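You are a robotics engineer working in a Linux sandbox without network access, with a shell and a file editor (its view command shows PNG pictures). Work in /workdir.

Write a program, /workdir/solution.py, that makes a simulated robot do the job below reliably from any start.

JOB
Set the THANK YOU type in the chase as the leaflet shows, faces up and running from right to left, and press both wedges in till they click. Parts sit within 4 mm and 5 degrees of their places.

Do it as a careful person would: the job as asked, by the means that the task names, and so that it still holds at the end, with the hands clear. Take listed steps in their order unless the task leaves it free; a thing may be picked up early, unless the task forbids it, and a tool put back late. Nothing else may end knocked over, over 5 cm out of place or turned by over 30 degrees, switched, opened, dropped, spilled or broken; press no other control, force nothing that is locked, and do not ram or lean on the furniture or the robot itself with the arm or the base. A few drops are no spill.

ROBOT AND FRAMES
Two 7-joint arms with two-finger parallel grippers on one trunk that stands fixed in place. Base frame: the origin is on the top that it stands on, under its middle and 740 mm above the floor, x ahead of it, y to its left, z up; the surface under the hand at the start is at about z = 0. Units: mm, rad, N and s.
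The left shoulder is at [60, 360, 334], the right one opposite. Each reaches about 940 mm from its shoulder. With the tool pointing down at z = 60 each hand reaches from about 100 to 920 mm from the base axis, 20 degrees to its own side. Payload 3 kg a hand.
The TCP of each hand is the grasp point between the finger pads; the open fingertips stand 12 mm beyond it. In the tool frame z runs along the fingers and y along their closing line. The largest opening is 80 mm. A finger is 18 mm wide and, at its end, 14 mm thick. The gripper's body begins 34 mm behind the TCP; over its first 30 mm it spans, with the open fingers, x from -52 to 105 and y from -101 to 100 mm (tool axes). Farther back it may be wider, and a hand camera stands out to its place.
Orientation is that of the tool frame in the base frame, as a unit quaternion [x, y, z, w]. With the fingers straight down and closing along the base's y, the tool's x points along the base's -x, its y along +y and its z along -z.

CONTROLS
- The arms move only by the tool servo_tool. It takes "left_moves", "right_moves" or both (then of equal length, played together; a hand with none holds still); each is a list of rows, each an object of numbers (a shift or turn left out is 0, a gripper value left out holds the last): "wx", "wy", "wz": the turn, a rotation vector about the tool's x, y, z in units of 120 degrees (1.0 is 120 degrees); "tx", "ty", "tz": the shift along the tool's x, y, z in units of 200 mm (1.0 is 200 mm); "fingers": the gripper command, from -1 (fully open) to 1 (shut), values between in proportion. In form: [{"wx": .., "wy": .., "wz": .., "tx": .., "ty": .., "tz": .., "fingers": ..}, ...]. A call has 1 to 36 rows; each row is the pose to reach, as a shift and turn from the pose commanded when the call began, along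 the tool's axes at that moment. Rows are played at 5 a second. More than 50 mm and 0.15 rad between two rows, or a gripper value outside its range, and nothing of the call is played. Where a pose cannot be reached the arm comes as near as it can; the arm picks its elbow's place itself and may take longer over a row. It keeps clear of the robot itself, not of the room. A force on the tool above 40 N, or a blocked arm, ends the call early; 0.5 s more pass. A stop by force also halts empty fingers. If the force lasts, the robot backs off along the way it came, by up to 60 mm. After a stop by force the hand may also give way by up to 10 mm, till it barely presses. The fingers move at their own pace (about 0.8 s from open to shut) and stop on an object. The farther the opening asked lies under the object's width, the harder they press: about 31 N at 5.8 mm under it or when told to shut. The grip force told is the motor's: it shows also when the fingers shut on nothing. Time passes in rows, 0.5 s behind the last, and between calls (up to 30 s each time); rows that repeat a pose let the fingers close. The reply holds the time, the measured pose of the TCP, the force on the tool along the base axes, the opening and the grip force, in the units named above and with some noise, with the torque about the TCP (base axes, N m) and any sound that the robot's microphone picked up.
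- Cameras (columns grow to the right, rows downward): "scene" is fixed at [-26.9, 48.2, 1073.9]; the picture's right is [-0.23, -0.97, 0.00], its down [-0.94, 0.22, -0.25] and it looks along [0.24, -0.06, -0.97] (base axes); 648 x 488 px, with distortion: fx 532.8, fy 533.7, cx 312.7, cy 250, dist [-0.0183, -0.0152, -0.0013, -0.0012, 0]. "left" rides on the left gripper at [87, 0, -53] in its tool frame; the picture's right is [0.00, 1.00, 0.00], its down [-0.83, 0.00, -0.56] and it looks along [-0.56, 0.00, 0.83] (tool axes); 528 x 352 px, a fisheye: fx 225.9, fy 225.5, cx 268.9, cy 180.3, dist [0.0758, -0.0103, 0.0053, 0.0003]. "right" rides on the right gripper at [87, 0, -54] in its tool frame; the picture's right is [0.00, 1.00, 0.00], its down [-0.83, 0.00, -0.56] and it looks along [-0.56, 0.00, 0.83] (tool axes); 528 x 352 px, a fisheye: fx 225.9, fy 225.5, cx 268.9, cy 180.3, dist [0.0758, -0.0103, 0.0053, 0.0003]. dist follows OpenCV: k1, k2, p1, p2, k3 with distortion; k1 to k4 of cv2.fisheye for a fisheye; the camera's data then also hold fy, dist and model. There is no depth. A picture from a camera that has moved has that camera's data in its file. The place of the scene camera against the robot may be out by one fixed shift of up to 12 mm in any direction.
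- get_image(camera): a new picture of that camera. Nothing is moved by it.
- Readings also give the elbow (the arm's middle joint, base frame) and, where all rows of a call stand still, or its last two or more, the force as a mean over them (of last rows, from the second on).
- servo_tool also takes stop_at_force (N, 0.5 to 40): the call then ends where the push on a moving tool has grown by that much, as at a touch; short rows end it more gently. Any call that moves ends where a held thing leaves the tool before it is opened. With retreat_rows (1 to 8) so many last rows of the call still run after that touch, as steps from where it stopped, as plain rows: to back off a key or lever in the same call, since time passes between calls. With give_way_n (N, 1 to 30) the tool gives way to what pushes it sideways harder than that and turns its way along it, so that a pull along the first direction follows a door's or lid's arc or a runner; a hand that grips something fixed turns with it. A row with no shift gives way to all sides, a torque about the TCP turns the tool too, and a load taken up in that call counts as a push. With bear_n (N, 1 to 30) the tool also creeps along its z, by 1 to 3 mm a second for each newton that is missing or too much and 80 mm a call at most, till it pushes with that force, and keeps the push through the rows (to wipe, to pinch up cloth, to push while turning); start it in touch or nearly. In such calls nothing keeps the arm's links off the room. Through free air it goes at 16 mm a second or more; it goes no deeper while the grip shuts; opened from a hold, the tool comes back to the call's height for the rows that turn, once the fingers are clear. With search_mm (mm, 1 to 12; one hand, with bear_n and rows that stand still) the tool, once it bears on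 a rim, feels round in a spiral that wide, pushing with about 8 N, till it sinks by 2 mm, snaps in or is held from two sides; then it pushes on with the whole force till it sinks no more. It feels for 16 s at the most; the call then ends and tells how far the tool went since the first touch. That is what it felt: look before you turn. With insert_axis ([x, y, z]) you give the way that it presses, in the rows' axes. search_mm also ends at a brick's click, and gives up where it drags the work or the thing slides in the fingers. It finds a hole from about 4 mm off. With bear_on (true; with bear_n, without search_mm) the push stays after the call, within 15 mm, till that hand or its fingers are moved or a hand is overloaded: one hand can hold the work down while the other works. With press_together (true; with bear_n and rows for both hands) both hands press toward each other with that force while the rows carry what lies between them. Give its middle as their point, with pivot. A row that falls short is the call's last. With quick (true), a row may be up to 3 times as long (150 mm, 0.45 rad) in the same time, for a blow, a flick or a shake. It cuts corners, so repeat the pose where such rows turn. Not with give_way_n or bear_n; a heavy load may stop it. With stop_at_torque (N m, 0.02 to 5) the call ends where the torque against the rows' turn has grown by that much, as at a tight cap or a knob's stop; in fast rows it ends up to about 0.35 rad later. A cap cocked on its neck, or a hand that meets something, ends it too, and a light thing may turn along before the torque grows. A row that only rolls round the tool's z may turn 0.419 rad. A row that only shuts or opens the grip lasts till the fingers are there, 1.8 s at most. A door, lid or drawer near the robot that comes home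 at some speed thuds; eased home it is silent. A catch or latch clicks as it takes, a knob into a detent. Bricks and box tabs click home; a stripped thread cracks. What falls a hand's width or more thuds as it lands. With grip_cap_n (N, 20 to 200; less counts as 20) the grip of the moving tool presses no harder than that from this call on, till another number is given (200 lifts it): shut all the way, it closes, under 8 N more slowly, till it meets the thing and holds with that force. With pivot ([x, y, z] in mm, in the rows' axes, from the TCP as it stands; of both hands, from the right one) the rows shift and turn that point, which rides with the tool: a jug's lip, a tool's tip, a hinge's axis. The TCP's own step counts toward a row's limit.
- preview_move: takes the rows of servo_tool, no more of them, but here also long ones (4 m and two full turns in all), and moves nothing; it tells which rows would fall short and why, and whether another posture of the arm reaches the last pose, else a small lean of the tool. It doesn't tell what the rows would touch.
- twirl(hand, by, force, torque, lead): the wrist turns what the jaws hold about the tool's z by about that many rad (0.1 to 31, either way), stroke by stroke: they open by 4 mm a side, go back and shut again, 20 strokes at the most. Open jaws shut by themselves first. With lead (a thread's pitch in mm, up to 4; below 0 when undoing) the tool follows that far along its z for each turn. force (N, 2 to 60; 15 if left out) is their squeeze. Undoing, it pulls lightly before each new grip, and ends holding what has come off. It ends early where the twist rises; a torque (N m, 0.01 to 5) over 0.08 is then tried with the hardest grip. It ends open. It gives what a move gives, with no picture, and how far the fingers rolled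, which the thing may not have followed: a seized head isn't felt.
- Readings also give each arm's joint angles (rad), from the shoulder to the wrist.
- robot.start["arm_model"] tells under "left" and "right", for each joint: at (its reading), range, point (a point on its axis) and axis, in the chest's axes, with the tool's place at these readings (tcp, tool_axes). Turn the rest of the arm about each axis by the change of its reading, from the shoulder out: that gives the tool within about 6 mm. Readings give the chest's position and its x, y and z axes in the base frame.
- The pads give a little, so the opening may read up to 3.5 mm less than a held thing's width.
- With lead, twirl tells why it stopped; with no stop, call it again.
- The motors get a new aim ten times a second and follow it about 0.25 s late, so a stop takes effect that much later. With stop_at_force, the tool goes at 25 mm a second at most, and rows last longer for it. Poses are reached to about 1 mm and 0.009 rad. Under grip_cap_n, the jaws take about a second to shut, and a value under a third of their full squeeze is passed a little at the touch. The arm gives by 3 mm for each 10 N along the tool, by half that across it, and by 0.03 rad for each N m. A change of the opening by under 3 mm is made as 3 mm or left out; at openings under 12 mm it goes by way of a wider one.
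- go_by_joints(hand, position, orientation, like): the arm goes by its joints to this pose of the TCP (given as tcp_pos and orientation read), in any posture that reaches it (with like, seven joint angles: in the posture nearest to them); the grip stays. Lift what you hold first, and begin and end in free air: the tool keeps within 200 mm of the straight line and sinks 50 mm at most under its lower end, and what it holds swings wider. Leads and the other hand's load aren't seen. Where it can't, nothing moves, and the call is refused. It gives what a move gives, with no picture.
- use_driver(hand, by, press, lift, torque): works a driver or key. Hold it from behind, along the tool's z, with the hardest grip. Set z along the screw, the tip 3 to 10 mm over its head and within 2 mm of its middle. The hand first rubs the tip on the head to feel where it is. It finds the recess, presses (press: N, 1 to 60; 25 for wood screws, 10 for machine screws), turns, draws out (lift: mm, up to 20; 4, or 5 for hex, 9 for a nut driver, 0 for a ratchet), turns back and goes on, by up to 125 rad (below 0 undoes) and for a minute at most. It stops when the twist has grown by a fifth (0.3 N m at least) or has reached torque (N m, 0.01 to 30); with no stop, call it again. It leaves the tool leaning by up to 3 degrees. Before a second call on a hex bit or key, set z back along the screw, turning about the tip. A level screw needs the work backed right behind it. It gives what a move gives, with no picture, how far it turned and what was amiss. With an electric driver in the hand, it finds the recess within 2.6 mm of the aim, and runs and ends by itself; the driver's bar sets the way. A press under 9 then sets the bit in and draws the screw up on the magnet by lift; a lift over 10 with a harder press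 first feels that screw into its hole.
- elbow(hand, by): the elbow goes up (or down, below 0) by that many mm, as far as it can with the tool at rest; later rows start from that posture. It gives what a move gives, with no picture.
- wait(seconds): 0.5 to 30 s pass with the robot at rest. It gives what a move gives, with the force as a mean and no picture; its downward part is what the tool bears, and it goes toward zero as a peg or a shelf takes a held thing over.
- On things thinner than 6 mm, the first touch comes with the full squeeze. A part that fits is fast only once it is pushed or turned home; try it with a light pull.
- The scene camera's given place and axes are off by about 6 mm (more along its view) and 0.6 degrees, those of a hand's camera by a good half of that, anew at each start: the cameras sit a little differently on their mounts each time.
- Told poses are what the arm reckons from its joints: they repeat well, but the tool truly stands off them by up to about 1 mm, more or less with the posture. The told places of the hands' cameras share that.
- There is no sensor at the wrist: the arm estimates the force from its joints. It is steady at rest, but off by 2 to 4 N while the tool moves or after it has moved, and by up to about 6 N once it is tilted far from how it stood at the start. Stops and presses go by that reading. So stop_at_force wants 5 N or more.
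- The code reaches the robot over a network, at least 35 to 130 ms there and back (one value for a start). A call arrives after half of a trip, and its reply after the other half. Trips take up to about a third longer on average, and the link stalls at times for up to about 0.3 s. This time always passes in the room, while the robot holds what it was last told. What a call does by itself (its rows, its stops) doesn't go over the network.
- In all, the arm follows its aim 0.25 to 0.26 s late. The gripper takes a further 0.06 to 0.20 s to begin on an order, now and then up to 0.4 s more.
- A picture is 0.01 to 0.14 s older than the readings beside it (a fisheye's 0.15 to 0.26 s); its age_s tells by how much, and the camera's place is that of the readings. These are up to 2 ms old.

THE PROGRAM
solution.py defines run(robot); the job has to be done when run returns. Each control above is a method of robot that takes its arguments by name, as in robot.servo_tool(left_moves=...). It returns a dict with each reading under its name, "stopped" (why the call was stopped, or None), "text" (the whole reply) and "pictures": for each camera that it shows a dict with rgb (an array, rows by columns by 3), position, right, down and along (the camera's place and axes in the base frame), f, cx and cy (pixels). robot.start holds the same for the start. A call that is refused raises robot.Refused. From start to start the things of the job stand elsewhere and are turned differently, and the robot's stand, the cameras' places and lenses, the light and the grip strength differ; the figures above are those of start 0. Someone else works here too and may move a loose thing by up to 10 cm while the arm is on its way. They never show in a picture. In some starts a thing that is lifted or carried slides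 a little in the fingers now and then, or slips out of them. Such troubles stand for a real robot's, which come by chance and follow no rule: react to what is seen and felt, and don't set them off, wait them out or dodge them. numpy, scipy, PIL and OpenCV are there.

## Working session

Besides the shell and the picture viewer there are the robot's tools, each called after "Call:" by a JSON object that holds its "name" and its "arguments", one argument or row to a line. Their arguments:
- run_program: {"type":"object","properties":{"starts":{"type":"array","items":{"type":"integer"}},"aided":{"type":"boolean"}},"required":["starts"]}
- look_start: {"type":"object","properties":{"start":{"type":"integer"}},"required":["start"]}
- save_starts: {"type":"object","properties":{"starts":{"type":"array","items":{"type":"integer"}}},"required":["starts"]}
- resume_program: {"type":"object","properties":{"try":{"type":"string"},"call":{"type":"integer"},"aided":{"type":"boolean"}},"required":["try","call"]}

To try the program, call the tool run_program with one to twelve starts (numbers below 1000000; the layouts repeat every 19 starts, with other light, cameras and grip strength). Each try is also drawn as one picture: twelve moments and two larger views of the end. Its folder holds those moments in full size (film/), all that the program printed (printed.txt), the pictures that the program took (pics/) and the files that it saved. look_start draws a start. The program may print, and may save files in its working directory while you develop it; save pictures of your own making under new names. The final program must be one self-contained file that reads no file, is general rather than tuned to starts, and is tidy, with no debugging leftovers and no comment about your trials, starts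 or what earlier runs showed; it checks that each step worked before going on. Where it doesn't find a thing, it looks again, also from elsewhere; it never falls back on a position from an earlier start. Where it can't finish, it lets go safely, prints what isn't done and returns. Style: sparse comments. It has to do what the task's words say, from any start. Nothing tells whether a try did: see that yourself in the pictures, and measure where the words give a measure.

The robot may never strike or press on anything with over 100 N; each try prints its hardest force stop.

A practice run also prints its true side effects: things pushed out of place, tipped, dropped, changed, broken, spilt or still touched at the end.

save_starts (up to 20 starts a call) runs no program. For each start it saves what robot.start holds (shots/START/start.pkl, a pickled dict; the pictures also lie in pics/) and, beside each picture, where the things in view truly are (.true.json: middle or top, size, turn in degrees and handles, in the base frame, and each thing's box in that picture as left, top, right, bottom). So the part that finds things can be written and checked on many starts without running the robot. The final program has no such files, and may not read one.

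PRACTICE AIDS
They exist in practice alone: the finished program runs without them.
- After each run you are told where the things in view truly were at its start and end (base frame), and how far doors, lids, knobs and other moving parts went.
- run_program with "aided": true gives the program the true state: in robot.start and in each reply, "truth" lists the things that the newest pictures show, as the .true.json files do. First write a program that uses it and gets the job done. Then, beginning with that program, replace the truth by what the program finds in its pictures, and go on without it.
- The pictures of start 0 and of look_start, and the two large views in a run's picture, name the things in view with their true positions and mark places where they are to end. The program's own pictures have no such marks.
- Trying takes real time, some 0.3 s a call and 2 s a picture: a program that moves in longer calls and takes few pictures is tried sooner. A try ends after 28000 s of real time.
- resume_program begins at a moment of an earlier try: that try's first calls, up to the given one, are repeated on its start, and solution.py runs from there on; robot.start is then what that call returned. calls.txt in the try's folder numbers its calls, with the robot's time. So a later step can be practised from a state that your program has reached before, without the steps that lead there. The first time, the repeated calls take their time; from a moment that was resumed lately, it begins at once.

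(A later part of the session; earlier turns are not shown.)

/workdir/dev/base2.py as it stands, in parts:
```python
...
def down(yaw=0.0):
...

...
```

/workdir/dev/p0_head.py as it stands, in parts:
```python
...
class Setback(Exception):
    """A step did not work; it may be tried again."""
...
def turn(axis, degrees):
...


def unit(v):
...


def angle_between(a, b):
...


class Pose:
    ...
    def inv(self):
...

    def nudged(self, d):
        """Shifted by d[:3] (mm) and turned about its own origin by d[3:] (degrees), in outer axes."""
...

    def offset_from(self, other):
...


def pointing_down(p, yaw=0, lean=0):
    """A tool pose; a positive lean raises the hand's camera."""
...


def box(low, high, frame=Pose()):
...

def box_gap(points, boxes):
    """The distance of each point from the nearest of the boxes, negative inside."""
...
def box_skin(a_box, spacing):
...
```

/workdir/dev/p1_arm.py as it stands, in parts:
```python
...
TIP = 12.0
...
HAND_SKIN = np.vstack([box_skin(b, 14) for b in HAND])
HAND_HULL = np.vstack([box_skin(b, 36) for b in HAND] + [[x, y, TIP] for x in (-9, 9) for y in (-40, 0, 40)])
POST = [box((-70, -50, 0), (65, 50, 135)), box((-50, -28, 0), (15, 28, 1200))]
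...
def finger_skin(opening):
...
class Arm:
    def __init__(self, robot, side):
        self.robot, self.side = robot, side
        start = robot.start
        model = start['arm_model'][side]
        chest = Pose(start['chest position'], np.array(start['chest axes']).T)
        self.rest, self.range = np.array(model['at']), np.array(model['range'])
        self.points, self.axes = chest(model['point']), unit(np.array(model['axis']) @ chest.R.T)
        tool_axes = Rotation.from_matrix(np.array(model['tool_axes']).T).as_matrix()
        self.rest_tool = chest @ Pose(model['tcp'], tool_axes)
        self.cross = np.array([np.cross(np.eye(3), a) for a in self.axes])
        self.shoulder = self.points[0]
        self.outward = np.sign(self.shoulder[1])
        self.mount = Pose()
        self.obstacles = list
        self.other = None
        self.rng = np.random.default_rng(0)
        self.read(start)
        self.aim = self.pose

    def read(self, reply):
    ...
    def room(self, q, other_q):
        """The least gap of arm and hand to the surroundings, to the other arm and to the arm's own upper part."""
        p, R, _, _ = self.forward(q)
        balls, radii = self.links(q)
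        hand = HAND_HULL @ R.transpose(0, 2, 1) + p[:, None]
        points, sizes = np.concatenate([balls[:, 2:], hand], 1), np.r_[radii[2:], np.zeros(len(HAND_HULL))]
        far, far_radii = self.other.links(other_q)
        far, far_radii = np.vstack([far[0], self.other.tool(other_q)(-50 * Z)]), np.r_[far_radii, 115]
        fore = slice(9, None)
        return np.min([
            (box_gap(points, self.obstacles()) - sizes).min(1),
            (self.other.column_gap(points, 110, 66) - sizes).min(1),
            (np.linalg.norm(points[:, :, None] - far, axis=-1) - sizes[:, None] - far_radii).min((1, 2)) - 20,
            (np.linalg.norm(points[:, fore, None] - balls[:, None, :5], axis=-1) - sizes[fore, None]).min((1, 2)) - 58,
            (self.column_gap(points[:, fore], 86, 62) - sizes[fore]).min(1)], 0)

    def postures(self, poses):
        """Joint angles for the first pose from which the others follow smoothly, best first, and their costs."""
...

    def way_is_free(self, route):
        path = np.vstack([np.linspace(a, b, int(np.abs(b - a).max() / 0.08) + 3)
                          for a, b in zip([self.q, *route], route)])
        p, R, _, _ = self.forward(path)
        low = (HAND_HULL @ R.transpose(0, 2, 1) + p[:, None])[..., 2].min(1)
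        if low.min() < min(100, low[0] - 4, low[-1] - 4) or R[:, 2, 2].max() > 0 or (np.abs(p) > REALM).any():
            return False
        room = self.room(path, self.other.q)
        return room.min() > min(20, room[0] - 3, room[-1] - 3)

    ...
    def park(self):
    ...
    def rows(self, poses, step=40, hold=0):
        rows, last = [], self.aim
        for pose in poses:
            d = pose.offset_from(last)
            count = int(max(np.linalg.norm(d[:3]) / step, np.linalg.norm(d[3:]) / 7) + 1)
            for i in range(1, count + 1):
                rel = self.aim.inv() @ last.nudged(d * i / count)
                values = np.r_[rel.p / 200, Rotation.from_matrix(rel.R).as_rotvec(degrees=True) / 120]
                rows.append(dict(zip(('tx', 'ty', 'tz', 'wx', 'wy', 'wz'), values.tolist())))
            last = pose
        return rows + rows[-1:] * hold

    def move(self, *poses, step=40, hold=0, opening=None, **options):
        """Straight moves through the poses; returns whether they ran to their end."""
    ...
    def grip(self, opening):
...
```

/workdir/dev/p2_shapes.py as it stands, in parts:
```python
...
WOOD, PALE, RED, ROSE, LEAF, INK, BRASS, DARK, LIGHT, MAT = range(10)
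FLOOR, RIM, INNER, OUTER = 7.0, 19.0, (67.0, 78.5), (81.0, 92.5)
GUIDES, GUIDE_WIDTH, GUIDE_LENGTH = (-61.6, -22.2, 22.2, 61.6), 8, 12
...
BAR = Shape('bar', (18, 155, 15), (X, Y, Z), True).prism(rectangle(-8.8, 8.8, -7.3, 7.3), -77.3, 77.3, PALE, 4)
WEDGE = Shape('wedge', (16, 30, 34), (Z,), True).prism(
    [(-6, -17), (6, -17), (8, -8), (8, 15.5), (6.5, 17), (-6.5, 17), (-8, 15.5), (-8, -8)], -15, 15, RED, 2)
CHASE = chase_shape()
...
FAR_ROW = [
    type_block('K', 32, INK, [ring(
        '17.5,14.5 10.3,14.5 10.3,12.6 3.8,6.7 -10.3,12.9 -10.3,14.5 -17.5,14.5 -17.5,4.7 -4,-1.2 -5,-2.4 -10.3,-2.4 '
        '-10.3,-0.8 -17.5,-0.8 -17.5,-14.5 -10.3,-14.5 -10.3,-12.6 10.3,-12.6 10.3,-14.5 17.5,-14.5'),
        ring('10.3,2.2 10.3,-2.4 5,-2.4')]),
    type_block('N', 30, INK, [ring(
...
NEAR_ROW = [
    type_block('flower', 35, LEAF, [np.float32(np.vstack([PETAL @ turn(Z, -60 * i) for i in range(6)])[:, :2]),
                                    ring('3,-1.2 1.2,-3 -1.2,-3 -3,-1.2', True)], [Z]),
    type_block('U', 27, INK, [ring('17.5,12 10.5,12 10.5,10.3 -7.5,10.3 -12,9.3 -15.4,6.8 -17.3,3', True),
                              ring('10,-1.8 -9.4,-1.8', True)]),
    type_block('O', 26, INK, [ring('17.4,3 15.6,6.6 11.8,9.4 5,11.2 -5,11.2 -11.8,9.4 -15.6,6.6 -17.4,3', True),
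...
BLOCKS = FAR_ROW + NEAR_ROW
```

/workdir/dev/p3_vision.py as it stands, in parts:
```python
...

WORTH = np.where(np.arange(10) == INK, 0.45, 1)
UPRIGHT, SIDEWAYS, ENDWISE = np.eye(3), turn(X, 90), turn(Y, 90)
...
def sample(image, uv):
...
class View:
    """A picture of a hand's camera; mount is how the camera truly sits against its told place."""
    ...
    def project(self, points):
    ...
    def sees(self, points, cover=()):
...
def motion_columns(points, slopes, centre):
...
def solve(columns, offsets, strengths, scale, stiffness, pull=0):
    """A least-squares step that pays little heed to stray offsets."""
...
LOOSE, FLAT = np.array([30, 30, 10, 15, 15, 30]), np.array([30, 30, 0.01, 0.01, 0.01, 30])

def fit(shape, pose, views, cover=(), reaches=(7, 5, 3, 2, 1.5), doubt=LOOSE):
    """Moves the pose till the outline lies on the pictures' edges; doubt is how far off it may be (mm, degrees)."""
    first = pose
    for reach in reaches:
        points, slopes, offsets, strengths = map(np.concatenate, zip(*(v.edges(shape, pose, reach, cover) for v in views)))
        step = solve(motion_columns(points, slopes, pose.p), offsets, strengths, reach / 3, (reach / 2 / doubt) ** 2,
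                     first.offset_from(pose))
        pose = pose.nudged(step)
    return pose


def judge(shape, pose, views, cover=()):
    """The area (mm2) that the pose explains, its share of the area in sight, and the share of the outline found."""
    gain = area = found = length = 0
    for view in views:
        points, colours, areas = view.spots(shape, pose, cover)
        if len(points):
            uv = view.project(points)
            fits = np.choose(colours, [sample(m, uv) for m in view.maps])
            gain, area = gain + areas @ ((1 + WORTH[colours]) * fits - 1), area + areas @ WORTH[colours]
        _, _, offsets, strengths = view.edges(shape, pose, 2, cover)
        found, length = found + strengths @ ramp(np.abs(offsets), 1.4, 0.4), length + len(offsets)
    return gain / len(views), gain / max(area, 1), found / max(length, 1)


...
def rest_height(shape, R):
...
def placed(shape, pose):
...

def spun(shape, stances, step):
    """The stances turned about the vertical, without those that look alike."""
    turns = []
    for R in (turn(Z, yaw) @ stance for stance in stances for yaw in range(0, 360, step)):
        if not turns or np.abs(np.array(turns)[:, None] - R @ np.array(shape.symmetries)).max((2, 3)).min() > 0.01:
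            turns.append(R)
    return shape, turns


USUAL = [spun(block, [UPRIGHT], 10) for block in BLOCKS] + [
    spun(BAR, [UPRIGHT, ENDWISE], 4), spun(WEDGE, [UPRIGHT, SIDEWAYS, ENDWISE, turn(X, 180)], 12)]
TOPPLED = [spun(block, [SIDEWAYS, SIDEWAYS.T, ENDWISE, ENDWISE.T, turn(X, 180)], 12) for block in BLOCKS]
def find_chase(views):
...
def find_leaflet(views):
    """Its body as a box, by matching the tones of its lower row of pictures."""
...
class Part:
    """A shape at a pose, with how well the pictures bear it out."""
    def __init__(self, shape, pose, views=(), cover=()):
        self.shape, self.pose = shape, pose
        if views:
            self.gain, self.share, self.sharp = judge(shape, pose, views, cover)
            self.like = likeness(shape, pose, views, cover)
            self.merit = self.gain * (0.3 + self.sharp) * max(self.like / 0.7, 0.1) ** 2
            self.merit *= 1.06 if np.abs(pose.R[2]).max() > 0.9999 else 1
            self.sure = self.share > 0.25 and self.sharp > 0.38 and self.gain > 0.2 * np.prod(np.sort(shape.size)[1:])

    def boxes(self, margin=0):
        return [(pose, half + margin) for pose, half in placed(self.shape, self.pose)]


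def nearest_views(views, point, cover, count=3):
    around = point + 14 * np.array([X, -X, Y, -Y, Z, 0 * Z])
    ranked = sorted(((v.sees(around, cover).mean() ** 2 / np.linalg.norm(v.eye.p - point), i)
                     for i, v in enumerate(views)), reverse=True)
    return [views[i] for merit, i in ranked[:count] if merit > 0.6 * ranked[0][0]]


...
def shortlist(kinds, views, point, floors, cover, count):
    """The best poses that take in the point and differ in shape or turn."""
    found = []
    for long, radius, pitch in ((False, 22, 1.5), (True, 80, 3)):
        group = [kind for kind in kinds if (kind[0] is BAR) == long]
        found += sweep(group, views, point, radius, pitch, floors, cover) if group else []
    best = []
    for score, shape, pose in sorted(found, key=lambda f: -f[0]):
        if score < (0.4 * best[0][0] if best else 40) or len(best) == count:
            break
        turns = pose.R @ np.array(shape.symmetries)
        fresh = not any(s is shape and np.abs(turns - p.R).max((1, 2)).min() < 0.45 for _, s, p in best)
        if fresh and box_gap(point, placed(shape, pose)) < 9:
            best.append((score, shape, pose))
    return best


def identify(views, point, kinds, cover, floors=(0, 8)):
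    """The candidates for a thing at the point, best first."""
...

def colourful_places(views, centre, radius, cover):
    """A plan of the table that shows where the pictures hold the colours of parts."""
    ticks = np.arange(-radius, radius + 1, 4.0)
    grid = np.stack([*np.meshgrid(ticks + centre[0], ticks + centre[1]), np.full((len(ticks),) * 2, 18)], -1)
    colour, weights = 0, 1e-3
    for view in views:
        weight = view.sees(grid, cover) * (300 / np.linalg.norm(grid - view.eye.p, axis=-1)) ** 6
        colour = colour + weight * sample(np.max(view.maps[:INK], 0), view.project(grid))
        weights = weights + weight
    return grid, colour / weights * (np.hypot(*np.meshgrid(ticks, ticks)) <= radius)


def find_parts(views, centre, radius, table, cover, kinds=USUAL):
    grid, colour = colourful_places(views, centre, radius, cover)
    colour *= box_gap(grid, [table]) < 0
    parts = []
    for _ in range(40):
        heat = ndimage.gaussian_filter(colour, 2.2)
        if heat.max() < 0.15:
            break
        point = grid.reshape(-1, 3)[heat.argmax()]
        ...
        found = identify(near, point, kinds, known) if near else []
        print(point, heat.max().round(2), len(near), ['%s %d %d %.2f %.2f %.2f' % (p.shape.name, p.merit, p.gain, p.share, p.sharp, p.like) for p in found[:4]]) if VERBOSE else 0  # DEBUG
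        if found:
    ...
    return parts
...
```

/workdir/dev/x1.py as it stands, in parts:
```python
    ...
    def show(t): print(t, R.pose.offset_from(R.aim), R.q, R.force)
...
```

View /workdir/pics/b.png

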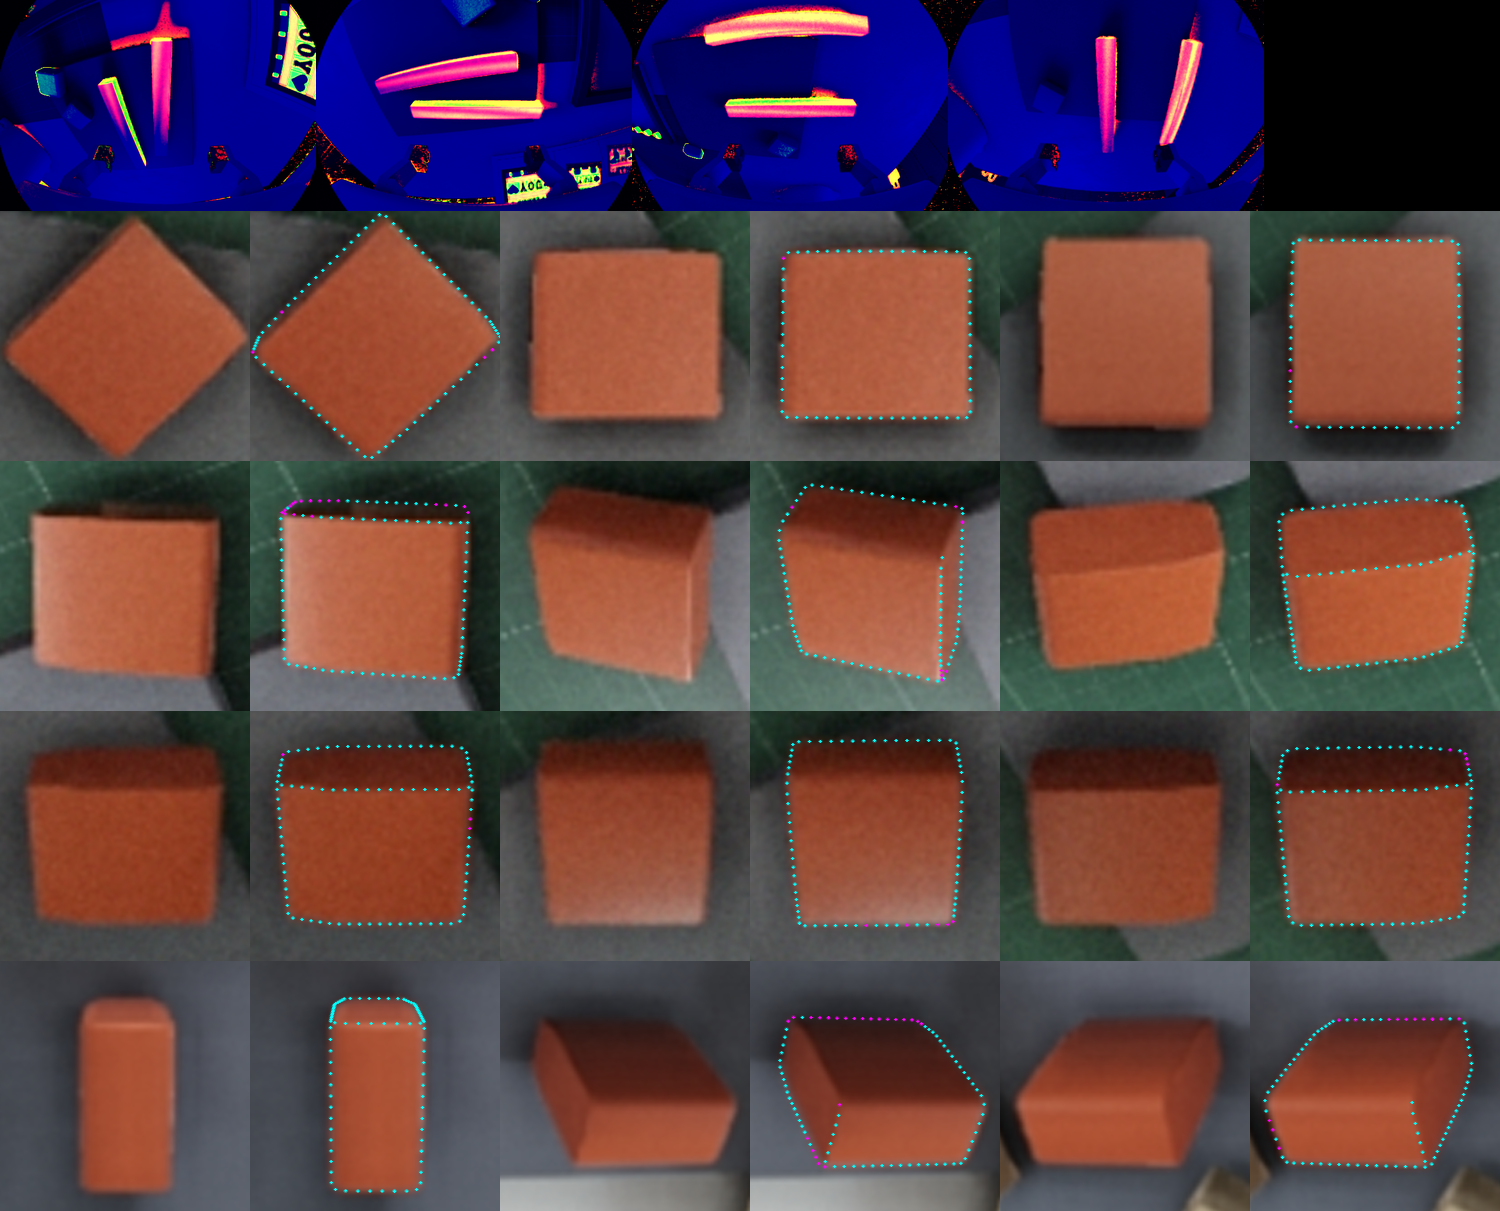

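```bash
cd /workdir; python3 - <<'EOF'
s=open('dev/p3_vision.py').read()
# fit with doubt along given axes
a=s.index('def fit('); b=s.index('def judge(')
s=s[:a]+'''def fit(shape, pose, views, cover=(), reaches=(7, 5, 3, 2, 1.5), doubt=LOOSE, axes=UPRIGHT):
    """Moves the pose till the outline lies on the pictures' edges; doubt is how far off it may be (mm, degrees)."""
    first, basis = pose, np.kron(np.eye(2), axes)
    for reach in reaches:
        edges = [view.edges(shape, pose, reach, cover) for view in views]
        points, slopes, offsets, strengths = map(np.concatenate, zip(*edges))
        step = solve(motion_columns(points, slopes, pose.p) @ basis, offsets, strengths, reach / 3,
                     (reach / 2 / np.array(doubt)) ** 2, first.offset_from(pose) @ basis)
        pose = pose.nudged(basis @ step)
    return pose


'''+s[b:]
a=s.index('def colourful_places')
s=s[:a]+'''def plan_view(views, centre, radius, height, colours, cover):
    """A grid over the table, and how far the pictures show one of the colours at each of its points."""
    ticks = np.arange(-radius, radius + 1, CELL)
    x, y = np.meshgrid(ticks, ticks, indexing='ij')
    grid = np.stack([x + centre[0], y + centre[1], np.full(x.shape, height)], -1)
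    colour, weights = 0, 1e-3
    for view in views:
        weight = view.sees(grid, cover) * (300 / np.linalg.norm(grid - view.eye.p, axis=-1)) ** 6
        colour = colour + weight * sample(np.max(view.maps[colours], 0), view.project(grid))
        weights = weights + weight
    return grid, colour / weights * (np.hypot(x, y) <= radius)


def find_parts(views, centre, radius, table, cover, floors=(0, 8)):
    grid, colour = plan_view(views, centre, radius, max(18, centre[2]), slice(INK), cover)
    colour *= box_gap(grid, [table]) < 0
    parts = []
    for _ in range(40):
        heat = ndimage.gaussian_filter(colour, 2.2)
        if heat.max() < 0.15:
            break
        point = grid.reshape(-1, 3)[heat.argmax()]
        known = cover + [b for part in parts for b in part.boxes(2.5)]
        near = nearest_views(views, point, known)
        found = identify(near, point, USUAL, known, floors) if near else []
        if near and heat.max() > 0.5 and not (found and found[0].share > 0.55):
            found = sorted(found + identify(near, point, TOPPLED, known, floors), key=lambda part: -part.merit)
        print(point, heat.max().round(2), len(near), ['%s %d %d %.2f %.2f %.2f' % (p.shape.name, p.merit, p.gain, p.share, p.sharp, p.like) for p in found[:4]]) if VERBOSE else 0  # DEBUG
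        if found:
            parts.append(found[0])
            found[0].rivals = [part for part in found if not part.resembles(found[0])]
            colour *= box_gap(grid, found[0].boxes()) > 7
        colour *= np.linalg.norm(grid - point, axis=-1) > 14
    return parts
VERBOSE = 0  # DEBUG
'''
s=s.replace("WORTH = np.where","CELL = 4.0\nWORTH = np.where")
s=s.replace("        self.shape, self.pose = shape, pose\n        if views:","        self.shape, self.pose, self.rivals, self.checked = shape, pose, [], False\n        if views:")
s=s.replace("self.merit = self.gain * (0.3 + self.sharp) * max(self.like / 0.7, 0.1) ** 2","self.merit = self.gain * min(self.share / 0.8, 1) ** shape.plain * (0.3 + self.sharp) * max(self.like / 0.7, 0.1) ** 2")
s=s.replace('''    def boxes(self, margin=0):''','''    def resembles(self, other):
        return self.shape is other.shape and alike(self.shape, self.pose.R, other.pose.R)

    def boxes(self, margin=0):''')
s=s.replace('''def spun(''','''def alike(shape, R, other, tolerance=0.45):
    return np.abs(R @ np.array(shape.symmetries) - other).max((1, 2)).min() < tolerance


def spun(''')
s=s.replace('''        turns = pose.R @ np.array(shape.symmetries)
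        fresh = not any(s is shape and np.abs(turns - p.R).max((1, 2)).min() < 0.45 for _, s, p in best)
''','''        fresh = not any(s is shape and alike(shape, pose.R, p.R) for _, s, p in best)
''')
s=s.replace("def nearest_views(views, point, cover, count=3):","def nearest_views(views, point, cover, count=4):")
open('dev/p3_vision.py','w').write(s)

s=open('dev/p1_arm.py').read()
s=s.replace("        self.mount = Pose()\n","        self.mount = Pose()\n        self.hull = HAND_HULL\n")
s=s.replace("hand = HAND_HULL @ R.transpose(0, 2, 1) + p[:, None]","hand = self.hull @ R.transpose(0, 2, 1) + p[:, None]")
s=s.replace("np.zeros(len(HAND_HULL))]","np.zeros(len(self.hull))]")
s=s.replace("low = (HAND_HULL @","low = (self.hull @")
s=s.replace("            (box_gap(points, self.obstacles()) - sizes).min(1),\n","            (balls[..., 2] - radii).min(1) - 45,\n            (box_gap(points, self.obstacles()) - sizes).min(1),\n")
s=s.replace('''        for pose in poses:
            d = pose.offset_from(last)
            count = int(max(np.linalg.norm(d[:3]) / step, np.linalg.norm(d[3:]) / 7) + 1)''','''        for pose, length in zip(poses, np.broadcast_to(step, len(poses))):
            d = pose.offset_from(last)
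            count = int(max(np.linalg.norm(d[:3]) / length, np.linalg.norm(d[3:]) / 7) + 1)''')
s=s.replace('''    def way_is_free(''','''    def effort(self, *poses):
        return min(self.postures(poses)[1], default=np.inf)

    def way_is_free(''')
open('dev/p1_arm.py','w').write(s)
EOF
cat > dev/p4_job.py <<'EOF'


# ---------------------------------------------------------------- holds

def places():
    """Each part's place in the chase, in the leaflet's order; the rows are packed to the right."""
    slots = []
    for row, x in ((FAR_ROW, INNER[0] - 20), (NEAR_ROW, INNER[0] - 78)):
        y = -INNER[1]
        for shape in row[::-1]:
            slots.append((shape, Pose((x, y + shape.size[1] / 2, FLOOR + 11.5))))
            y += shape.size[1]
        slots.append((BAR, Pose((x - 29, 0, FLOOR + 7.5))))
    return slots + [(WEDGE, Pose((9 - INNER[0], np.mean(pair), FLOOR + 17))) for pair in (GUIDES[:2], GUIDES[2:])]


SLOTS = places()
BOARD, CARRY = 8.0, 60.0


def cheapest(options, price, limit=12.0, slack=0.6):
    """The best of (prior, option) pairs; price gives an option's further cost and its result."""
    best = limit, None
    for prior, option in sorted(options, key=lambda pair: pair[0]):
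        if prior > best[0] - slack:
            break
        cost, result = price(*option)
        if prior + cost < best[0]:
            best = prior + cost, result
    return best


def underside(R):
    """The part's axis that points most nearly down."""
    k = np.abs(R[2]).argmax()
    return -np.sign(R[2, k]) * np.eye(3)[k]


def turns_needed(shape, down):
    return int(1 + min((down @ symmetry)[2] for symmetry in shape.symmetries).round())


def width_of(shape, hold):
    return np.abs(hold.R[:, 1]) @ shape.size


def make_hold(shape, closing, down, lean, depth, shift=0):
    """The tool's pose in the part's axes, with the fingers' lowest corner depth below the part's top."""
    z, across = turn(closing, lean) @ down, np.cross(closing, down)
    reach = TIP * (z @ down) + 9 * abs(z @ across)
    p = down * (depth - reach - np.abs(down) @ shape.size / 2) + across * (shift - 6 * (z @ across))
    return Pose(p, np.array([np.cross(closing, z), closing, z]).T)


def setting_holds(shape):
    """Holds in which an upright part can go into the chase, each with a cost."""
    if shape is BAR:
        ways = [(0.1 * (6.5 - depth) + abs(shift) / 25, 0, depth, shift)
                for depth in (6.5, 5) for shift in (0, -12, 12, -24, 24)]
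    else:
        depths = (16, 11) if shape is WEDGE else (11.5, 9, 7)
        ways = [(abs(lean) / 15 + 0.25 * (depths[0] - depth) + abs(shift) / 6, lean, depth, shift)
                for lean in (0, -12, 12) for depth in depths for shift in ((0,) if shape is WEDGE else (0, -5, 5))]
    closing = Y if shape is WEDGE else X
    return [(cost, make_hold(shape, sign * closing, -Z, *way)) for cost, *way in ways for sign in (1, -1)]


def moving_holds(shape, down):
    """Holds for putting a part on the mat, each with a cost and the side that then lies down."""
    holds = []
    height = np.abs(down) @ shape.size
    for closing in (c for c in (X, -X, Y, -Y, Z, -Z) if c @ down == 0 and np.abs(c) @ shape.size < 60):
        across = np.cross(closing, down)
        length = np.abs(across) @ shape.size
        for depth in (min(height - 2.5, 16), min(height - 6, 12), 6):
            shallow = 0.2 * max(11 - depth, 0)
            for lean, shift in product((0, 20, -20, 35, -35, 50), (0, length / 5, -length / 5)):
                cost = 2 * (turns_needed(shape, down) > 0) + shallow + abs(lean) / 40 + 0.8 * (shift != 0)
                holds.append((cost, make_hold(shape, closing, down, lean, depth, shift), down))
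            for lean, back in product((45, 50, 55, 60, -30, -35, -40, -45), (0.1, 0.25)):
                below = np.sign(lean) * across
                if turns_needed(shape, below) < turns_needed(shape, down):
                    hold = make_hold(shape, closing, down, lean, depth, -np.sign(lean) * back * length)
                    holds.append((shallow + 2 * back, hold, below))
    return holds


def way_out(tool):
    """The direction in which the fingers leave a part: across the jaws, between the tool's axis and up."""
    up = unit(Z - (Z @ tool.R[:, 1]) * tool.R[:, 1])
    return unit(up - tool.R[:, 2])


def load_of(shape, hold):
    return hold.inv()(box_skin(shape.boxes[0], 40))


def standoff(tool, load):
    """The pose on the way out from which hand and load pass over everything that lies on the table."""
    way = way_out(tool)
    low = tool(np.vstack([HAND_HULL, load]))[:, 2].min()
    return tool + way * max((CARRY - low) / way[2], 40)


def seating(index, hold):
    """The part's way into its place, in the chase's axes, and the step (mm) of each leg."""
    shape, slot = SLOTS[index]
    if shape is WEDGE:
        return [slot + 18 * Z, slot + 5 * Z], [4, 2]
    if shape is BAR:
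        slot = slot.nudged(np.array([0, -1.2, 0, 6, 0, 0]))
    barrier = FLOOR + 23 if shape is BAR else RIM if shape in FAR_ROW else FLOOR + 15
    rise = max(0.5, barrier + 1.3 - (slot @ hold)(finger_skin(width_of(shape, hold)))[:, 2].min())
    if shape is BAR:
        shifts = [(-3, 3.5, rise + 10), (-3, 3.5, rise), (-1, 0, rise), (0.2, 0, rise)]
    elif SLOTS[index + 1][0] is BAR:
        shifts = [(-3, 4, 25), (-3, 4, 15), (-2, -0.3, 15), (-2, 0.8, 15), (-2, 0.8, rise), (0.2, 0.8, rise)]
    else:
        shifts = [(-3.5, 4, 25), (-3.5, 4, rise), (-1, -0.3, rise), (0.2, -0.3, rise)]
    return [slot + shift for shift in shifts], [5] + [2.2] * (len(shifts) - 1)


# ---------------------------------------------------------------- the job

class Job:
    def __init__(self, robot):
        self.robot = robot
        self.arms = left, right = Arm(robot, 'left'), Arm(robot, 'right')
        left.other, right.other = right, left
        left.obstacles = right.obstacles = lambda: POST + self.tall
        self.arm = right
        self.tall, self.loose, self.failed = [], [], []
        self.seated, self.clicked = {}, set()
        self.chase = self.mat = self.carried = None

    # what stands where

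    def boxes(self, but=None, margin=0):
        parts = self.loose + [Part(SLOTS[i][0], self.chase @ pose) for i, pose in self.seated.items()]
        return placed(CHASE, self.chase) + [b for part in parts if part is not but for b in part.boxes(margin)]

    def fixed_cover(self):
        guides = [(pose, half + 2.5) for pose, half in placed(CHASE, self.chase)[-len(GUIDES):]]
        seated = [b for i, pose in self.seated.items() for b in Part(SLOTS[i][0], self.chase @ pose).boxes(2)]
        return self.tall + placed(CHASE, self.chase) + guides + seated

    def on_mat(self, points):
        grid, green = self.mat
        cells = np.clip(np.round((points[..., :2] - grid[0, 0, :2]) / CELL).astype(int), 0, len(grid) - 1)
        return green[cells[..., 0], cells[..., 1]]

    def clearance(self, tool, opening, boxes):
        """The least gap of hand and fingers to the table and the things on it, on the way in to a pose."""
        points = tool(np.vstack([HAND_SKIN, finger_skin(opening)]))
        points = points[points[:, 2] < CARRY]
        if not len(points):
            return CARRY
        floor = (points[:, 2] - BOARD * ~self.on_mat(points)).min()
        points = np.vstack([points + rise * way_out(tool) for rise in (0, 8, 20)])
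        near = [(pose, half) for pose, half in boxes if np.linalg.norm(pose.p - tool.p) < 190 + half.max()]
        return min(floor + 2, box_gap(points, near).min())

    # looking

    def look(self):
        arm = self.arm
        time.sleep(0.4)
        reply = self.robot.get_image(camera=arm.side)
        view = View(reply['pictures'][arm.side], arm.pose, arm.opening, arm.mount)
        record(self, view, reply)  # DEBUG
        return view

    def go(self, arm, pose, then=()):
        self.arm = arm
        arm.go(pose, then)

    def look_from(self, stations):
        views = []
        for arm, pose in stations:
            try:
                self.go(arm, pose)
                views.append(self.look())
            except Setback as setback:
                print('no look from there:', setback)  # DEBUG
        return views

    def nearer_arm(self, y):
        return self.arms[int(y < 0)]

    def find_fixtures(self):
        self.tall = [box((490, -700, 0), (900, 700, 200))]
        for x, ys, z in ((380, (60, -200), 290), (360, (-320, -80, 160), 330), (330, (220, 0, -250), 260)):
            views = self.look_from([(self.arms[1], pointing_down((x, y, z), 0, 10)) for y in ys])
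            chase, leaflet = (find_chase(views), find_leaflet(views)) if views else (None, None)
            if chase and leaflet:
                self.chase, self.tall = chase, [leaflet]
                return
        raise Setback('the chase or the leaflet was not found')

    def calibrate(self, arm):
        stations = [(arm, pointing_down(self.chase.p + height * Z, -arm.outward * yaw, lean))
                    for yaw, height, lean in ((0, 90, 10), (80, 130, 20), (160, 90, 10), (80, 60, 5))]
        views = self.look_from(stations)
        mount, chase = calibrate(views, self.chase) if len(views) > 2 else (None, None)
        if not mount or judge(CHASE, chase, views, placed(CHASE, chase))[2] < 0.4:
            raise Setback('the %s camera could not be calibrated on the chase' % arm.side)
        arm.mount, self.chase = mount, chase

    def update(self, views, centre, radius, floors=(0, BOARD)):
        """Replaces what is known of the loose parts round the centre by what the views show."""
        table = box((-300, -560, -99), (320, 560, 99), self.chase)
        cover = self.fixed_cover()
        found = find_parts(views, centre, radius, table, cover, floors)
        for old in self.loose:
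            taken = any(box_gap(old.pose.p, new.boxes()) < 3 for new in found)
            near = np.linalg.norm((old.pose.p - centre)[:2]) < radius
            if not taken and not (near and judge(old.shape, old.pose, nearest_views(views, old.pose.p, cover) or views, cover)[1] < 0):
                found = found + [old]
        self.loose = found

    def survey(self, shift=0):
        ys = self.chase.p[1] + shift + np.arange(-480, 481, 160)
        rows = ((300 + shift / 2, 26), (self.chase.p[0] + 100 - shift / 2, 18))
        stations = [(self.nearer_arm(y), pointing_down((x, y, 190), 0, lean))
                    for i, y in enumerate(ys if self.arm.outward < 0 else ys[::-1]) for x, lean in rows[::(-1) ** i]]
        views = self.look_from(stations)
        if not views:
            raise Setback('the table could not be looked over')
        self.loose = []
        self.update(views, self.chase.p, 650)
        grid, green = plan_view(views, self.chase.p, 320, 0, slice(MAT, None), self.tall)
        self.mat = grid, ndimage.minimum_filter(ndimage.gaussian_filter(green, 1.5), 3) > 0.5
        report(self, 'survey')  # DEBUG

    def vantage(self, part, views, tried):
        """Moves to a new place for a close look: a bar is seen from its side, a wedge in profile."""
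        axis = part.pose.R[:, 0 if abs(part.pose.R[2, 1]) > 0.7 else 1]
        heading = np.degrees(np.arctan2(axis[1], axis[0])) + 90 * (part.shape is BAR)
        best_lean = -15 if part.shape is WEDGE or part.shape in BLOCKS and part.pose.R[2, 2] < 0.7 else 0
        options = []
        for key in set(product(range(2), (-15, 0, 20, 40), range(0, 360, 45), (0, -70, 70))) - tried:
            side, lean, yaw, shift = key
            arm = self.arms[side]
            pose = pointing_down(part.pose.p, heading + yaw, lean) @ Pose((0, shift, -72))
            askew = abs(np.sin(np.radians(yaw))) * (1.5 if part.shape.plain else 0.1)
            known = sum(max(0, 90 - np.linalg.norm(pose((87, 0, -53)) - view.eye.p)) / 25 for view in views)
            options.append((abs(shift) / 70 + abs(lean - best_lean) / 40 + askew + known + 0.6 * (arm is not self.arm)
                            + 0.002 * angle_between(pose.R[:, 0], arm.pose.R[:, 0]), (arm, pose, key)))
        _, choice = cheapest(options, lambda arm, pose, key: (arm.effort(pose), (arm, pose, key)))
        if not choice:
            raise Setback('no place from which to see the %s' % part.shape.name)
        tried.add(choice[2])
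        return self.look_from([choice[:2]])

    def inspect(self, part):
        """Looks closely till it is plain what lies at the part's place and how; returns that, if anything."""
        views, tried, found = [], set(), None
        floors = (0, BOARD, RIM, FLOOR + 23) if box_gap(part.pose.p, placed(CHASE, self.chase)) < 45 else (0, BOARD)
        for _ in range(6):
            views += self.vantage(found or part, views, tried)
            if len(views) < 2:
                continue
            if part in self.loose:
                self.loose.remove(part)
            self.update(views, part.pose.p, 65, floors)
            found = min(self.loose, key=lambda p: np.linalg.norm(p.pose.p - part.pose.p), default=None)
            if not found or box_gap(part.pose.p, found.boxes()) > 10:
                self.update(views[-1:], part.pose.p, 140, floors)
                return None
            found.checked = True
            report(self, 'inspect', found, len(views))  # DEBUG
            if len(views) >= 4 or not found.rivals or found.rivals[0].merit < 0.94 * found.merit:
                break
        return found

    def fetch(self, shape):
        """A closely seen part of that shape."""
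        def promise(part):
            if part.shape is shape:
                return 3 + part.checked - np.linalg.norm(part.pose.p - self.chase.p) / 1000
            if part.checked and part.pose.R[2, 2] > 0.7 or part.shape.plain or shape.plain:
                return 0
            twins = sum(p.shape is part.shape for p in self.loose) + any(SLOTS[i][0] is part.shape for i in self.seated)
            return (twins > 1) + (part.pose.R[2, 2] < 0.7) + max(
                [r.merit / part.merit for r in part.rivals if r.shape is shape], default=0)

        for attempt in range(8):
            part = max(self.loose, key=promise, default=None)
            if not part or promise(part) < 0.5:
                self.survey(np.random.default_rng(len(self.failed) + attempt).uniform(-60, 60))
                continue
            part = self.inspect(part)
            if part and (part.shape is shape or shape in BLOCKS and part.shape in BLOCKS and part.pose.R[2, 2] < 0.7):
                return part
        raise Setback('the %s was not found' % shape.name)

    def refit_chase(self, views, cover=()):
        cover = self.boxes() + list(cover)
        chase = fit(CHASE, self.chase, views, cover, doubt=(30, 30, 0.5, 0.1, 0.1, 30))
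        if judge(CHASE, chase, views, cover)[2] < 0.3:
            raise Setback('the chase is not where it was')
        print('      chase', chase.offset_from(self.chase)[[0, 1, 2, 5]], '%.2f' % judge(CHASE, chase, views, cover)[2])  # DEBUG
        self.chase = Pose(chase.p * [1, 1, 0], turn(Z, chase.offset_from(Pose())[5]))
        return chase

    # planning

    def pick_cost(self, arm, part, hold, boxes):
        """The cost of taking the part in this hold, and the opening to come in with."""
        tool, width = part.pose @ hold, width_of(part.shape, hold)
        options = []
        for gap, extra in ((7, 0), (3.5, 0.6)):
            room = self.clearance(tool, width + 2 * gap, boxes)
            options.append((extra + 0.5 * max(0, 4 - room) if room > 1 else np.inf, width + 2 * gap))
        cost, opening = min(options)
        cost += 3 * sum(np.abs(tool.offset_from(pose)).max() < 8 for pose in self.failed)
        if cost < np.inf:
            cost += arm.effort(standoff(tool, load_of(part.shape, hold)), tool) + 0.6 * (arm is not self.arm)
        return cost, opening

    def plan_setting(self, part, index):
        shape, boxes = part.shape, self.boxes(part)

        def price(arm, pose, hold):
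            turned = Part(shape, pose)
            cost, opening = self.pick_cost(arm, turned, hold, boxes)
            tool = self.chase @ SLOTS[index][1] @ hold
            if cost < np.inf:
                cost += arm.effort(standoff(tool, load_of(shape, hold)), tool)
            return cost, (arm, hold, opening, pose)

        poses = [part.pose @ Pose(R=R) for R in shape.symmetries if (part.pose.R @ R)[2, 2] > 0.7]
        return cheapest([(cost, (arm, pose, hold)) for cost, hold in setting_holds(shape)
                         for arm in self.arms for pose in poses], price, 9, 1.2)

    def plan_resting(self, arm, shape, hold, down, but):
        """A free place on the mat for a part in this hold."""
        boxes = self.boxes(but)
        lean = np.degrees(np.arctan2(hold.R[:, 2] @ np.cross(hold.R[:, 1], down), hold.R[:, 2] @ down))
        skin = box_skin(shape.boxes[0], 14)
        spots = self.mat[0][::8, ::8][self.mat[1][::8, ::8]]
        options = []
        for yaw in range(0, 360, 45):
            R = pointing_down(0 * Z, yaw, lean).R @ hold.R.T
            points = spots[:, None] + skin @ R.T + rest_height(shape, R) * Z
            room = box_gap(points, boxes).min(1) * self.on_mat(points).all(1)
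            for spot, gap, post in zip(spots, room, box_gap(points, POST).min(1)):
                if gap > 20 and post > 50:
                    pose = Pose(spot + rest_height(shape, R) * Z, R)
                    inward = -unit(spot - arm.shoulder * [1, 1, 0]) @ (R @ hold.R)[:, 2]
                    cramped = max(0, 330 - np.linalg.norm((spot - arm.shoulder)[:2])) / 100
                    options.append((max(0, 45 - gap) / 12 + max(0, 125 - post) / 30 + cramped + inward + 1, (pose,)))

        def price(pose):
            tool = pose @ hold
            if self.clearance(tool, width_of(shape, hold) + 14, boxes) < 4:
                return np.inf, None
            cost = arm.effort(standoff(tool, load_of(shape, hold)), tool)
            cost += 3 * sum(np.abs(tool.offset_from(other)).max() < 25 for other in self.failed)
            if cost < np.inf and turns_needed(shape, down) and shape is not BAR:
                nexts = [pose @ h for _, h, below in moving_holds(shape, down) if below @ down == 0][:1]
                cost += min([a.effort(t) for a in self.arms for t in nexts] + [4])
            return cost, pose

        return cheapest(sorted(options, key=lambda o: o[0])[:90], price)

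    def plan_moving(self, part, limit=16):
        boxes, known = self.boxes(part), {}

        def price(arm, hold, down):
            cost, opening = self.pick_cost(arm, part, hold, boxes)
            if cost > 8:
                return np.inf, None
            key = arm, tuple(down), round(hold.R[:, 0] @ down, 2), round(hold.p @ down / 2)
            if key not in known:
                known[key] = self.plan_resting(arm, part.shape, hold, down, part) + (hold,)
            rest_cost, rest, other = known[key]
            if not rest:
                return np.inf, None
            return cost + rest_cost, (arm, hold, opening, Pose(rest.p, rest.R @ other.R @ hold.R.T))

        return cheapest([(cost, (arm, hold, down)) for cost, hold, down in moving_holds(part.shape, underside(part.pose.R))
                         for arm in self.arms], price, limit, 4)

    # handling

    def pick(self, part, arm, hold, opening):
        shape, load = part.shape, load_of(part.shape, hold)
        tool = part.pose @ hold
        self.failed.append(tool)
        self.go(arm, standoff(tool, load), [tool])
        views, cover = [self.look()], self.tall + self.boxes(part)
        seen = Part(shape, fit(shape, part.pose, views, cover, (5, 3, 2, 1.5), FLAT), views, cover)
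        print('      pre-grasp', seen.pose.offset_from(part.pose)[[0, 1, 5]], '%.2f %.2f' % (seen.share, seen.sharp))  # DEBUG
        if not seen.sure:
            self.failed.pop()
            raise Setback('the %s is not where it was' % shape.name)
        tool = seen.pose @ hold
        above = standoff(tool, load)
        arm.move(above, hold=2, opening=opening)
        arm.move(tool + 20 * way_out(tool), tool, step=(5, 2.2), stop_at_force=8)
        if np.linalg.norm(arm.pose.p - tool.p) > 2.5:
            raise Setback('the fingers met something on the way to the %s' % shape.name)
        hold = seen.pose.inv() @ arm.pose
        arm.grip(0)
        if abs(arm.opening + 1.2 - width_of(shape, hold)) > (1.7 if shape is BAR else 5):
            arm.grip(opening)
            raise Setback('the grip on the %s is %.1f mm wide' % (shape.name, arm.opening))
        self.loose.remove(part)
        self.carried = Part(shape, hold.inv())
        self.grip_width, arm.hull = arm.opening, np.vstack([HAND_HULL, load])
        arm.move(tool + 12 * way_out(tool), above, step=(5, 16))
        self.check_grip()
        self.failed.pop()

    def check_grip(self):
        if self.arm.opening < self.grip_width - 4:
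            raise Setback('the %s slipped out' % self.carried.shape.name)

    def measure_hold(self, view):
        """The tool's pose in the axes of the carried part, as the view shows it."""
        self.check_grip()
        shape, tool = self.carried.shape, view.tool
        first = tool @ self.carried.pose
        doubt = (3, 0.3, 3, 0.3, 5, 0.3)
        tries = [Part(shape, fit(shape, first + drop * tool.R[:, 2], [view], (), (9, 6, 4, 3, 2, 1.5), doubt, tool.R),
                      [view]) for drop in (0, 5)]
        seen = max(tries, key=lambda part: part.merit)
        print('      in hand', (tool.inv() @ seen.pose).offset_from(self.carried.pose), '%.2f %.2f' % (seen.share, seen.sharp))  # DEBUG
        if seen.share < 0.25 or seen.sharp < 0.3:
            raise Setback('the %s lies askew in the fingers' % shape.name)
        self.carried.pose = tool.inv() @ seen.pose
        return self.carried.pose.inv()

    def release(self, gap):
        """Lets go and backs out; returns the part as it should now lie."""
        arm, part = self.arm, Part(self.carried.shape, self.arm.pose @ self.carried.pose)
        self.check_grip()
        arm.grip(self.grip_width + 1.2 + 2 * gap)
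        self.carried, arm.hull = None, HAND_HULL
        self.back_out()
        return part

    def back_out(self):
        arm = self.arm
        tool = arm.aim
        if tool(arm.hull)[:, 2].min() < CARRY - 5:
            arm.move(tool + 20 * way_out(tool), standoff(tool, arm.hull) + 8 * way_out(tool), step=(6, 16))
        if not self.carried and arm.opening < 75:
            arm.grip(80)

    def put_down(self, rest):
        arm, shape, hold = self.arm, self.carried.shape, self.carried.pose.inv()
        tool = rest @ hold
        self.failed.append(tool)
        self.go(arm, standoff(tool, load_of(shape, hold)), [tool])
        view = self.look()
        try:
            tool = rest @ self.measure_hold(view)
        except Setback:
            self.check_grip()
        arm.move(tool + 14 * way_out(tool), tool + -0.7 * Z, step=(5, 2), stop_at_force=7)
        print('      put down', arm.pose.p - tool.p, arm.reply['stopped'])  # DEBUG
        self.loose.append(self.release(6))
        self.failed.pop()

    def seat(self, index):
        arm, shape, hold = self.arm, self.carried.shape, self.carried.pose.inv()
        tool = self.chase @ SLOTS[index][1] @ hold
        first = self.chase @ seating(index, hold)[0][0] @ hold
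        self.go(arm, standoff(tool, load_of(shape, hold)), [first, tool])
        self.check_grip()
        arm.move(first + 8 * Z, step=10)
        view = self.look()
        hold = self.measure_hold(view)
        chase = self.refit_chase([view], placed(shape, view.tool @ hold.inv()))
        poses, steps = seating(index, hold)
        tools = [chase @ pose @ hold for pose in poses]
        arm.move(*tools, step=steps, stop_at_force=8)
        short = (arm.pose.p - tools[-1].p) @ chase.R
        print('      seat', short, arm.reply['stopped'], arm.force)  # DEBUG
        if short[2] > 3:
            raise Setback('the %s did not go down into its place' % shape.name)
        if shape is WEDGE:
            self.press(index)
        self.release(3)
        self.confirm(index)

    def press(self, index):
        arm = self.arm
        arm.move(arm.aim, hold=14, bear_n=28)
        print('      press', arm.reply['text'])  # DEBUG
        if 'click' in arm.reply['text']:
            self.clicked.add(index)

    def confirm(self, index):
        shape, slot = SLOTS[index]
        views = [self.look()]
        self.seated[index] = slot
        chase = self.refit_chase(views)
        del self.seated[index]
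        cover = self.boxes()
        seen = Part(shape, fit(shape, chase @ slot, views, cover, (5, 3, 2, 1.5), (5, 5, 0.5, 1, 1, 5)), views, cover)
        error = (chase.inv() @ seen.pose).offset_from(slot)
        print('      confirm', error, '%.2f %.2f' % (seen.share, seen.sharp))  # DEBUG
        if seen.share < 0.25 or seen.sharp < 0.3 or np.abs(error).max() > 3:
            self.loose.append(seen)
            raise Setback('the %s does not sit in its place' % shape.name)
        self.seated[index] = chase.inv() @ seen.pose

    def roll_over(self, bar):
        """Tips a bar from its narrow side onto its wide one, with one finger's pad at its top edge."""
        along = unit(bar.pose.R[:, 1] * [1, 1, 0])
        boxes, options = self.boxes(bar), []
        for arm, way, flip in product(self.arms, (np.cross(along, Z), np.cross(Z, along)), (1, -1)):
            R = np.array([np.cross(flip * way, -Z), flip * way, -Z]).T
            pivot = bar.pose.p * [1, 1, 0] + 7.5 * way
            arc = [(-19, 13.5)] + [turn(Z, -angle)[:2, :2] @ (-15, 13.5) for angle in range(0, 61, 12)]
            tools = [Pose(pivot + (x + 27) * way + (z + TIP) * Z, R) for x, z in arc]
            if min(self.clearance(tool, 54, boxes) for tool in (tools[0], tools[-1])) > 3:
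                options.append((0.6 * (arm is not self.arm), (arm, tools)))
        _, choice = cheapest(options, lambda arm, tools: (arm.effort(tools[0] + 50 * Z, *tools[::6]), (arm, tools)))
        if not choice:
            return False
        arm, tools = choice
        self.go(arm, tools[0] + 50 * Z, tools[:1])
        arm.grip(54)
        arm.move(tools[0] + 12 * Z, *tools, step=[5] + [2.2] * len(tools), stop_at_force=8)
        self.back_out()
        return True

    def advance(self, index):
        """Brings the part for a place one step nearer to it."""
        part = self.fetch(SLOTS[index][0])
        shape = part.shape
        upright = not turns_needed(shape, underside(part.pose.R))
        if shape is BAR and not upright and self.on_mat(part.pose.p + [[20, 0, 0], [-20, 0, 0]]).any():
            if self.roll_over(part):
                return
        cost, setting = self.plan_setting(part, index) if upright else (14, None)
        moving = self.plan_moving(part, cost + 1 if setting else 16)[1] if cost > 4 else None
        print('   ', shape.name, 'set %.1f' % cost, 'move' if moving else '')  # DEBUG
        if moving:
            self.pick(part, *moving[:3])
            self.put_down(moving[3])
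        elif setting:
            part.pose = setting[3]
            self.pick(part, *setting[:3])
            self.seat(index)
        else:
            self.make_room(part)

    def make_room(self, part):
        others = sorted((p for p in self.loose if p is not part), key=lambda p: box_gap(part.pose.p, p.boxes()))
        for other in others[:3]:
            other = self.inspect(other) if box_gap(part.pose.p, other.boxes()) < 70 else None
            moving = other and self.plan_moving(other)[1]
            if moving:
                self.pick(other, *moving[:3])
                return self.put_down(moving[3])
        raise Setback('there is no way to take the %s' % part.shape.name)

    def recover(self):
        """Gets the hand clear and empty after a setback."""
        arm = self.arm
        if self.carried and arm.opening < self.grip_width - 4:
            self.carried, arm.hull = None, HAND_HULL
        self.back_out()
        if self.carried:
            shape, hold = self.carried.shape, self.carried.pose.inv()
            rest = self.plan_resting(arm, shape, hold, underside((arm.pose @ self.carried.pose).R), None)[1]
            if not rest:
                raise Setback('there is no room to put the %s down' % shape.name)
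            self.put_down(rest)

    def run(self):
        for arm in self.arms:
            arm.move(Pose((400, arm.pose.p[1], 330), arm.pose.R))
        self.find_fixtures()
        for arm in self.arms[::-1]:
            self.calibrate(arm)
        self.survey()
        setbacks = 0
        for _ in range(60):
            index = min(set(range(len(SLOTS))) - set(self.seated), default=None)
            if index is None or setbacks > 6:
                break
            try:
                self.advance(index)
            except Setback as setback:
                print('Setback:', setback)
                setbacks += 1
                self.recover()
        for arm in self.arms:
            arm.park()


def run(robot):
    job = Job(robot)
    try:
        job.run()
    finally:
        finish(job)  # DEBUG
EOF
cat > dev/p9_debug.py <<'EOF'


import pickle
np.set_printoptions(precision=1, suppress=True, linewidth=200)
LOG, TRUTH, T0 = [], {}, time.process_time()
_print = print
def print(*a):
    line = ' '.join(map(str, a))
    with open('trace.txt', 'a') as f: f.write('[%d] %s\n' % (len(LOG), line))
    if not line.startswith('  '): _print('[%d]' % len(LOG), line[:160])
def record(job, view, reply):
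    pic = dict(view.picture); pic['rgb'] = cv2.imencode('.jpg', pic['rgb'], [cv2.IMWRITE_JPEG_QUALITY, 97, cv2.IMWRITE_JPEG_SAMPLING_FACTOR, 0x111111])[1]
    a = job.arm; t = lambda P: P and (P.p, P.R)
    LOG.append(dict(side=a.side, pic=pic, truth=reply.get('truth') or [], tool=t(a.pose), q=a.q, opening=a.opening, mount=t(a.mount), chase=t(job.chase),
        tall=[(t(p), h) for p, h in job.tall], loose=[(p.shape.name, t(p.pose)) for p in job.loose], seated={i: t(p) for i, p in job.seated.items()},
        carried=job.carried and (job.carried.shape.name, t(job.carried.pose))))
def report(job, what, part=None, n=0):
    if part:
        T = [t for l in LOG[-n:] for t in l['truth']]; text = ''
        if T:
            t = min(T, key=lambda t: np.linalg.norm(part.pose.p - t['centre']))
            text = '| true %s %s yaw %d tilt %d' % (t['name'], part.pose.p - t['centre'], t['yaw'], t['tilt'])
        R = part.pose.R
        print('    seen', part.shape.name, part.pose.p, 'yaw %d tilt %d' % (np.degrees(np.arctan2(-R[1, 1], -R[0, 1])), angle_between(R[:, 2], Z)), '%.2f %.2f' % (part.share, part.sharp),
              'rival %.2f' % (part.rivals[0].merit / part.merit) if part.rivals else '', n, text)
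    else:
        print('  survey', ' '.join('%s(%d,%d)' % (p.shape.name, *p.pose.p[:2]) for p in job.loose))
def finish(job):
    pickle.dump(LOG, open('log.pkl', 'wb'))
    print('end: seated %d clicked %d time %d cpu %d' % (len(job.seated), len(job.clicked), job.arm.reply['time'], time.process_time() - T0))
EOF
cat > dev/build.sh <<'EOF'
cd /workdir; cat dev/p0_head.py dev/p1_arm.py dev/p2_shapes.py dev/p3_vision.py dev/p4_job.py dev/p9_debug.py > solution.py; python3 -c "import solution" && wc -l solution.py
EOF
sh dev/build.sh
```

```text
1449 solution.py
```

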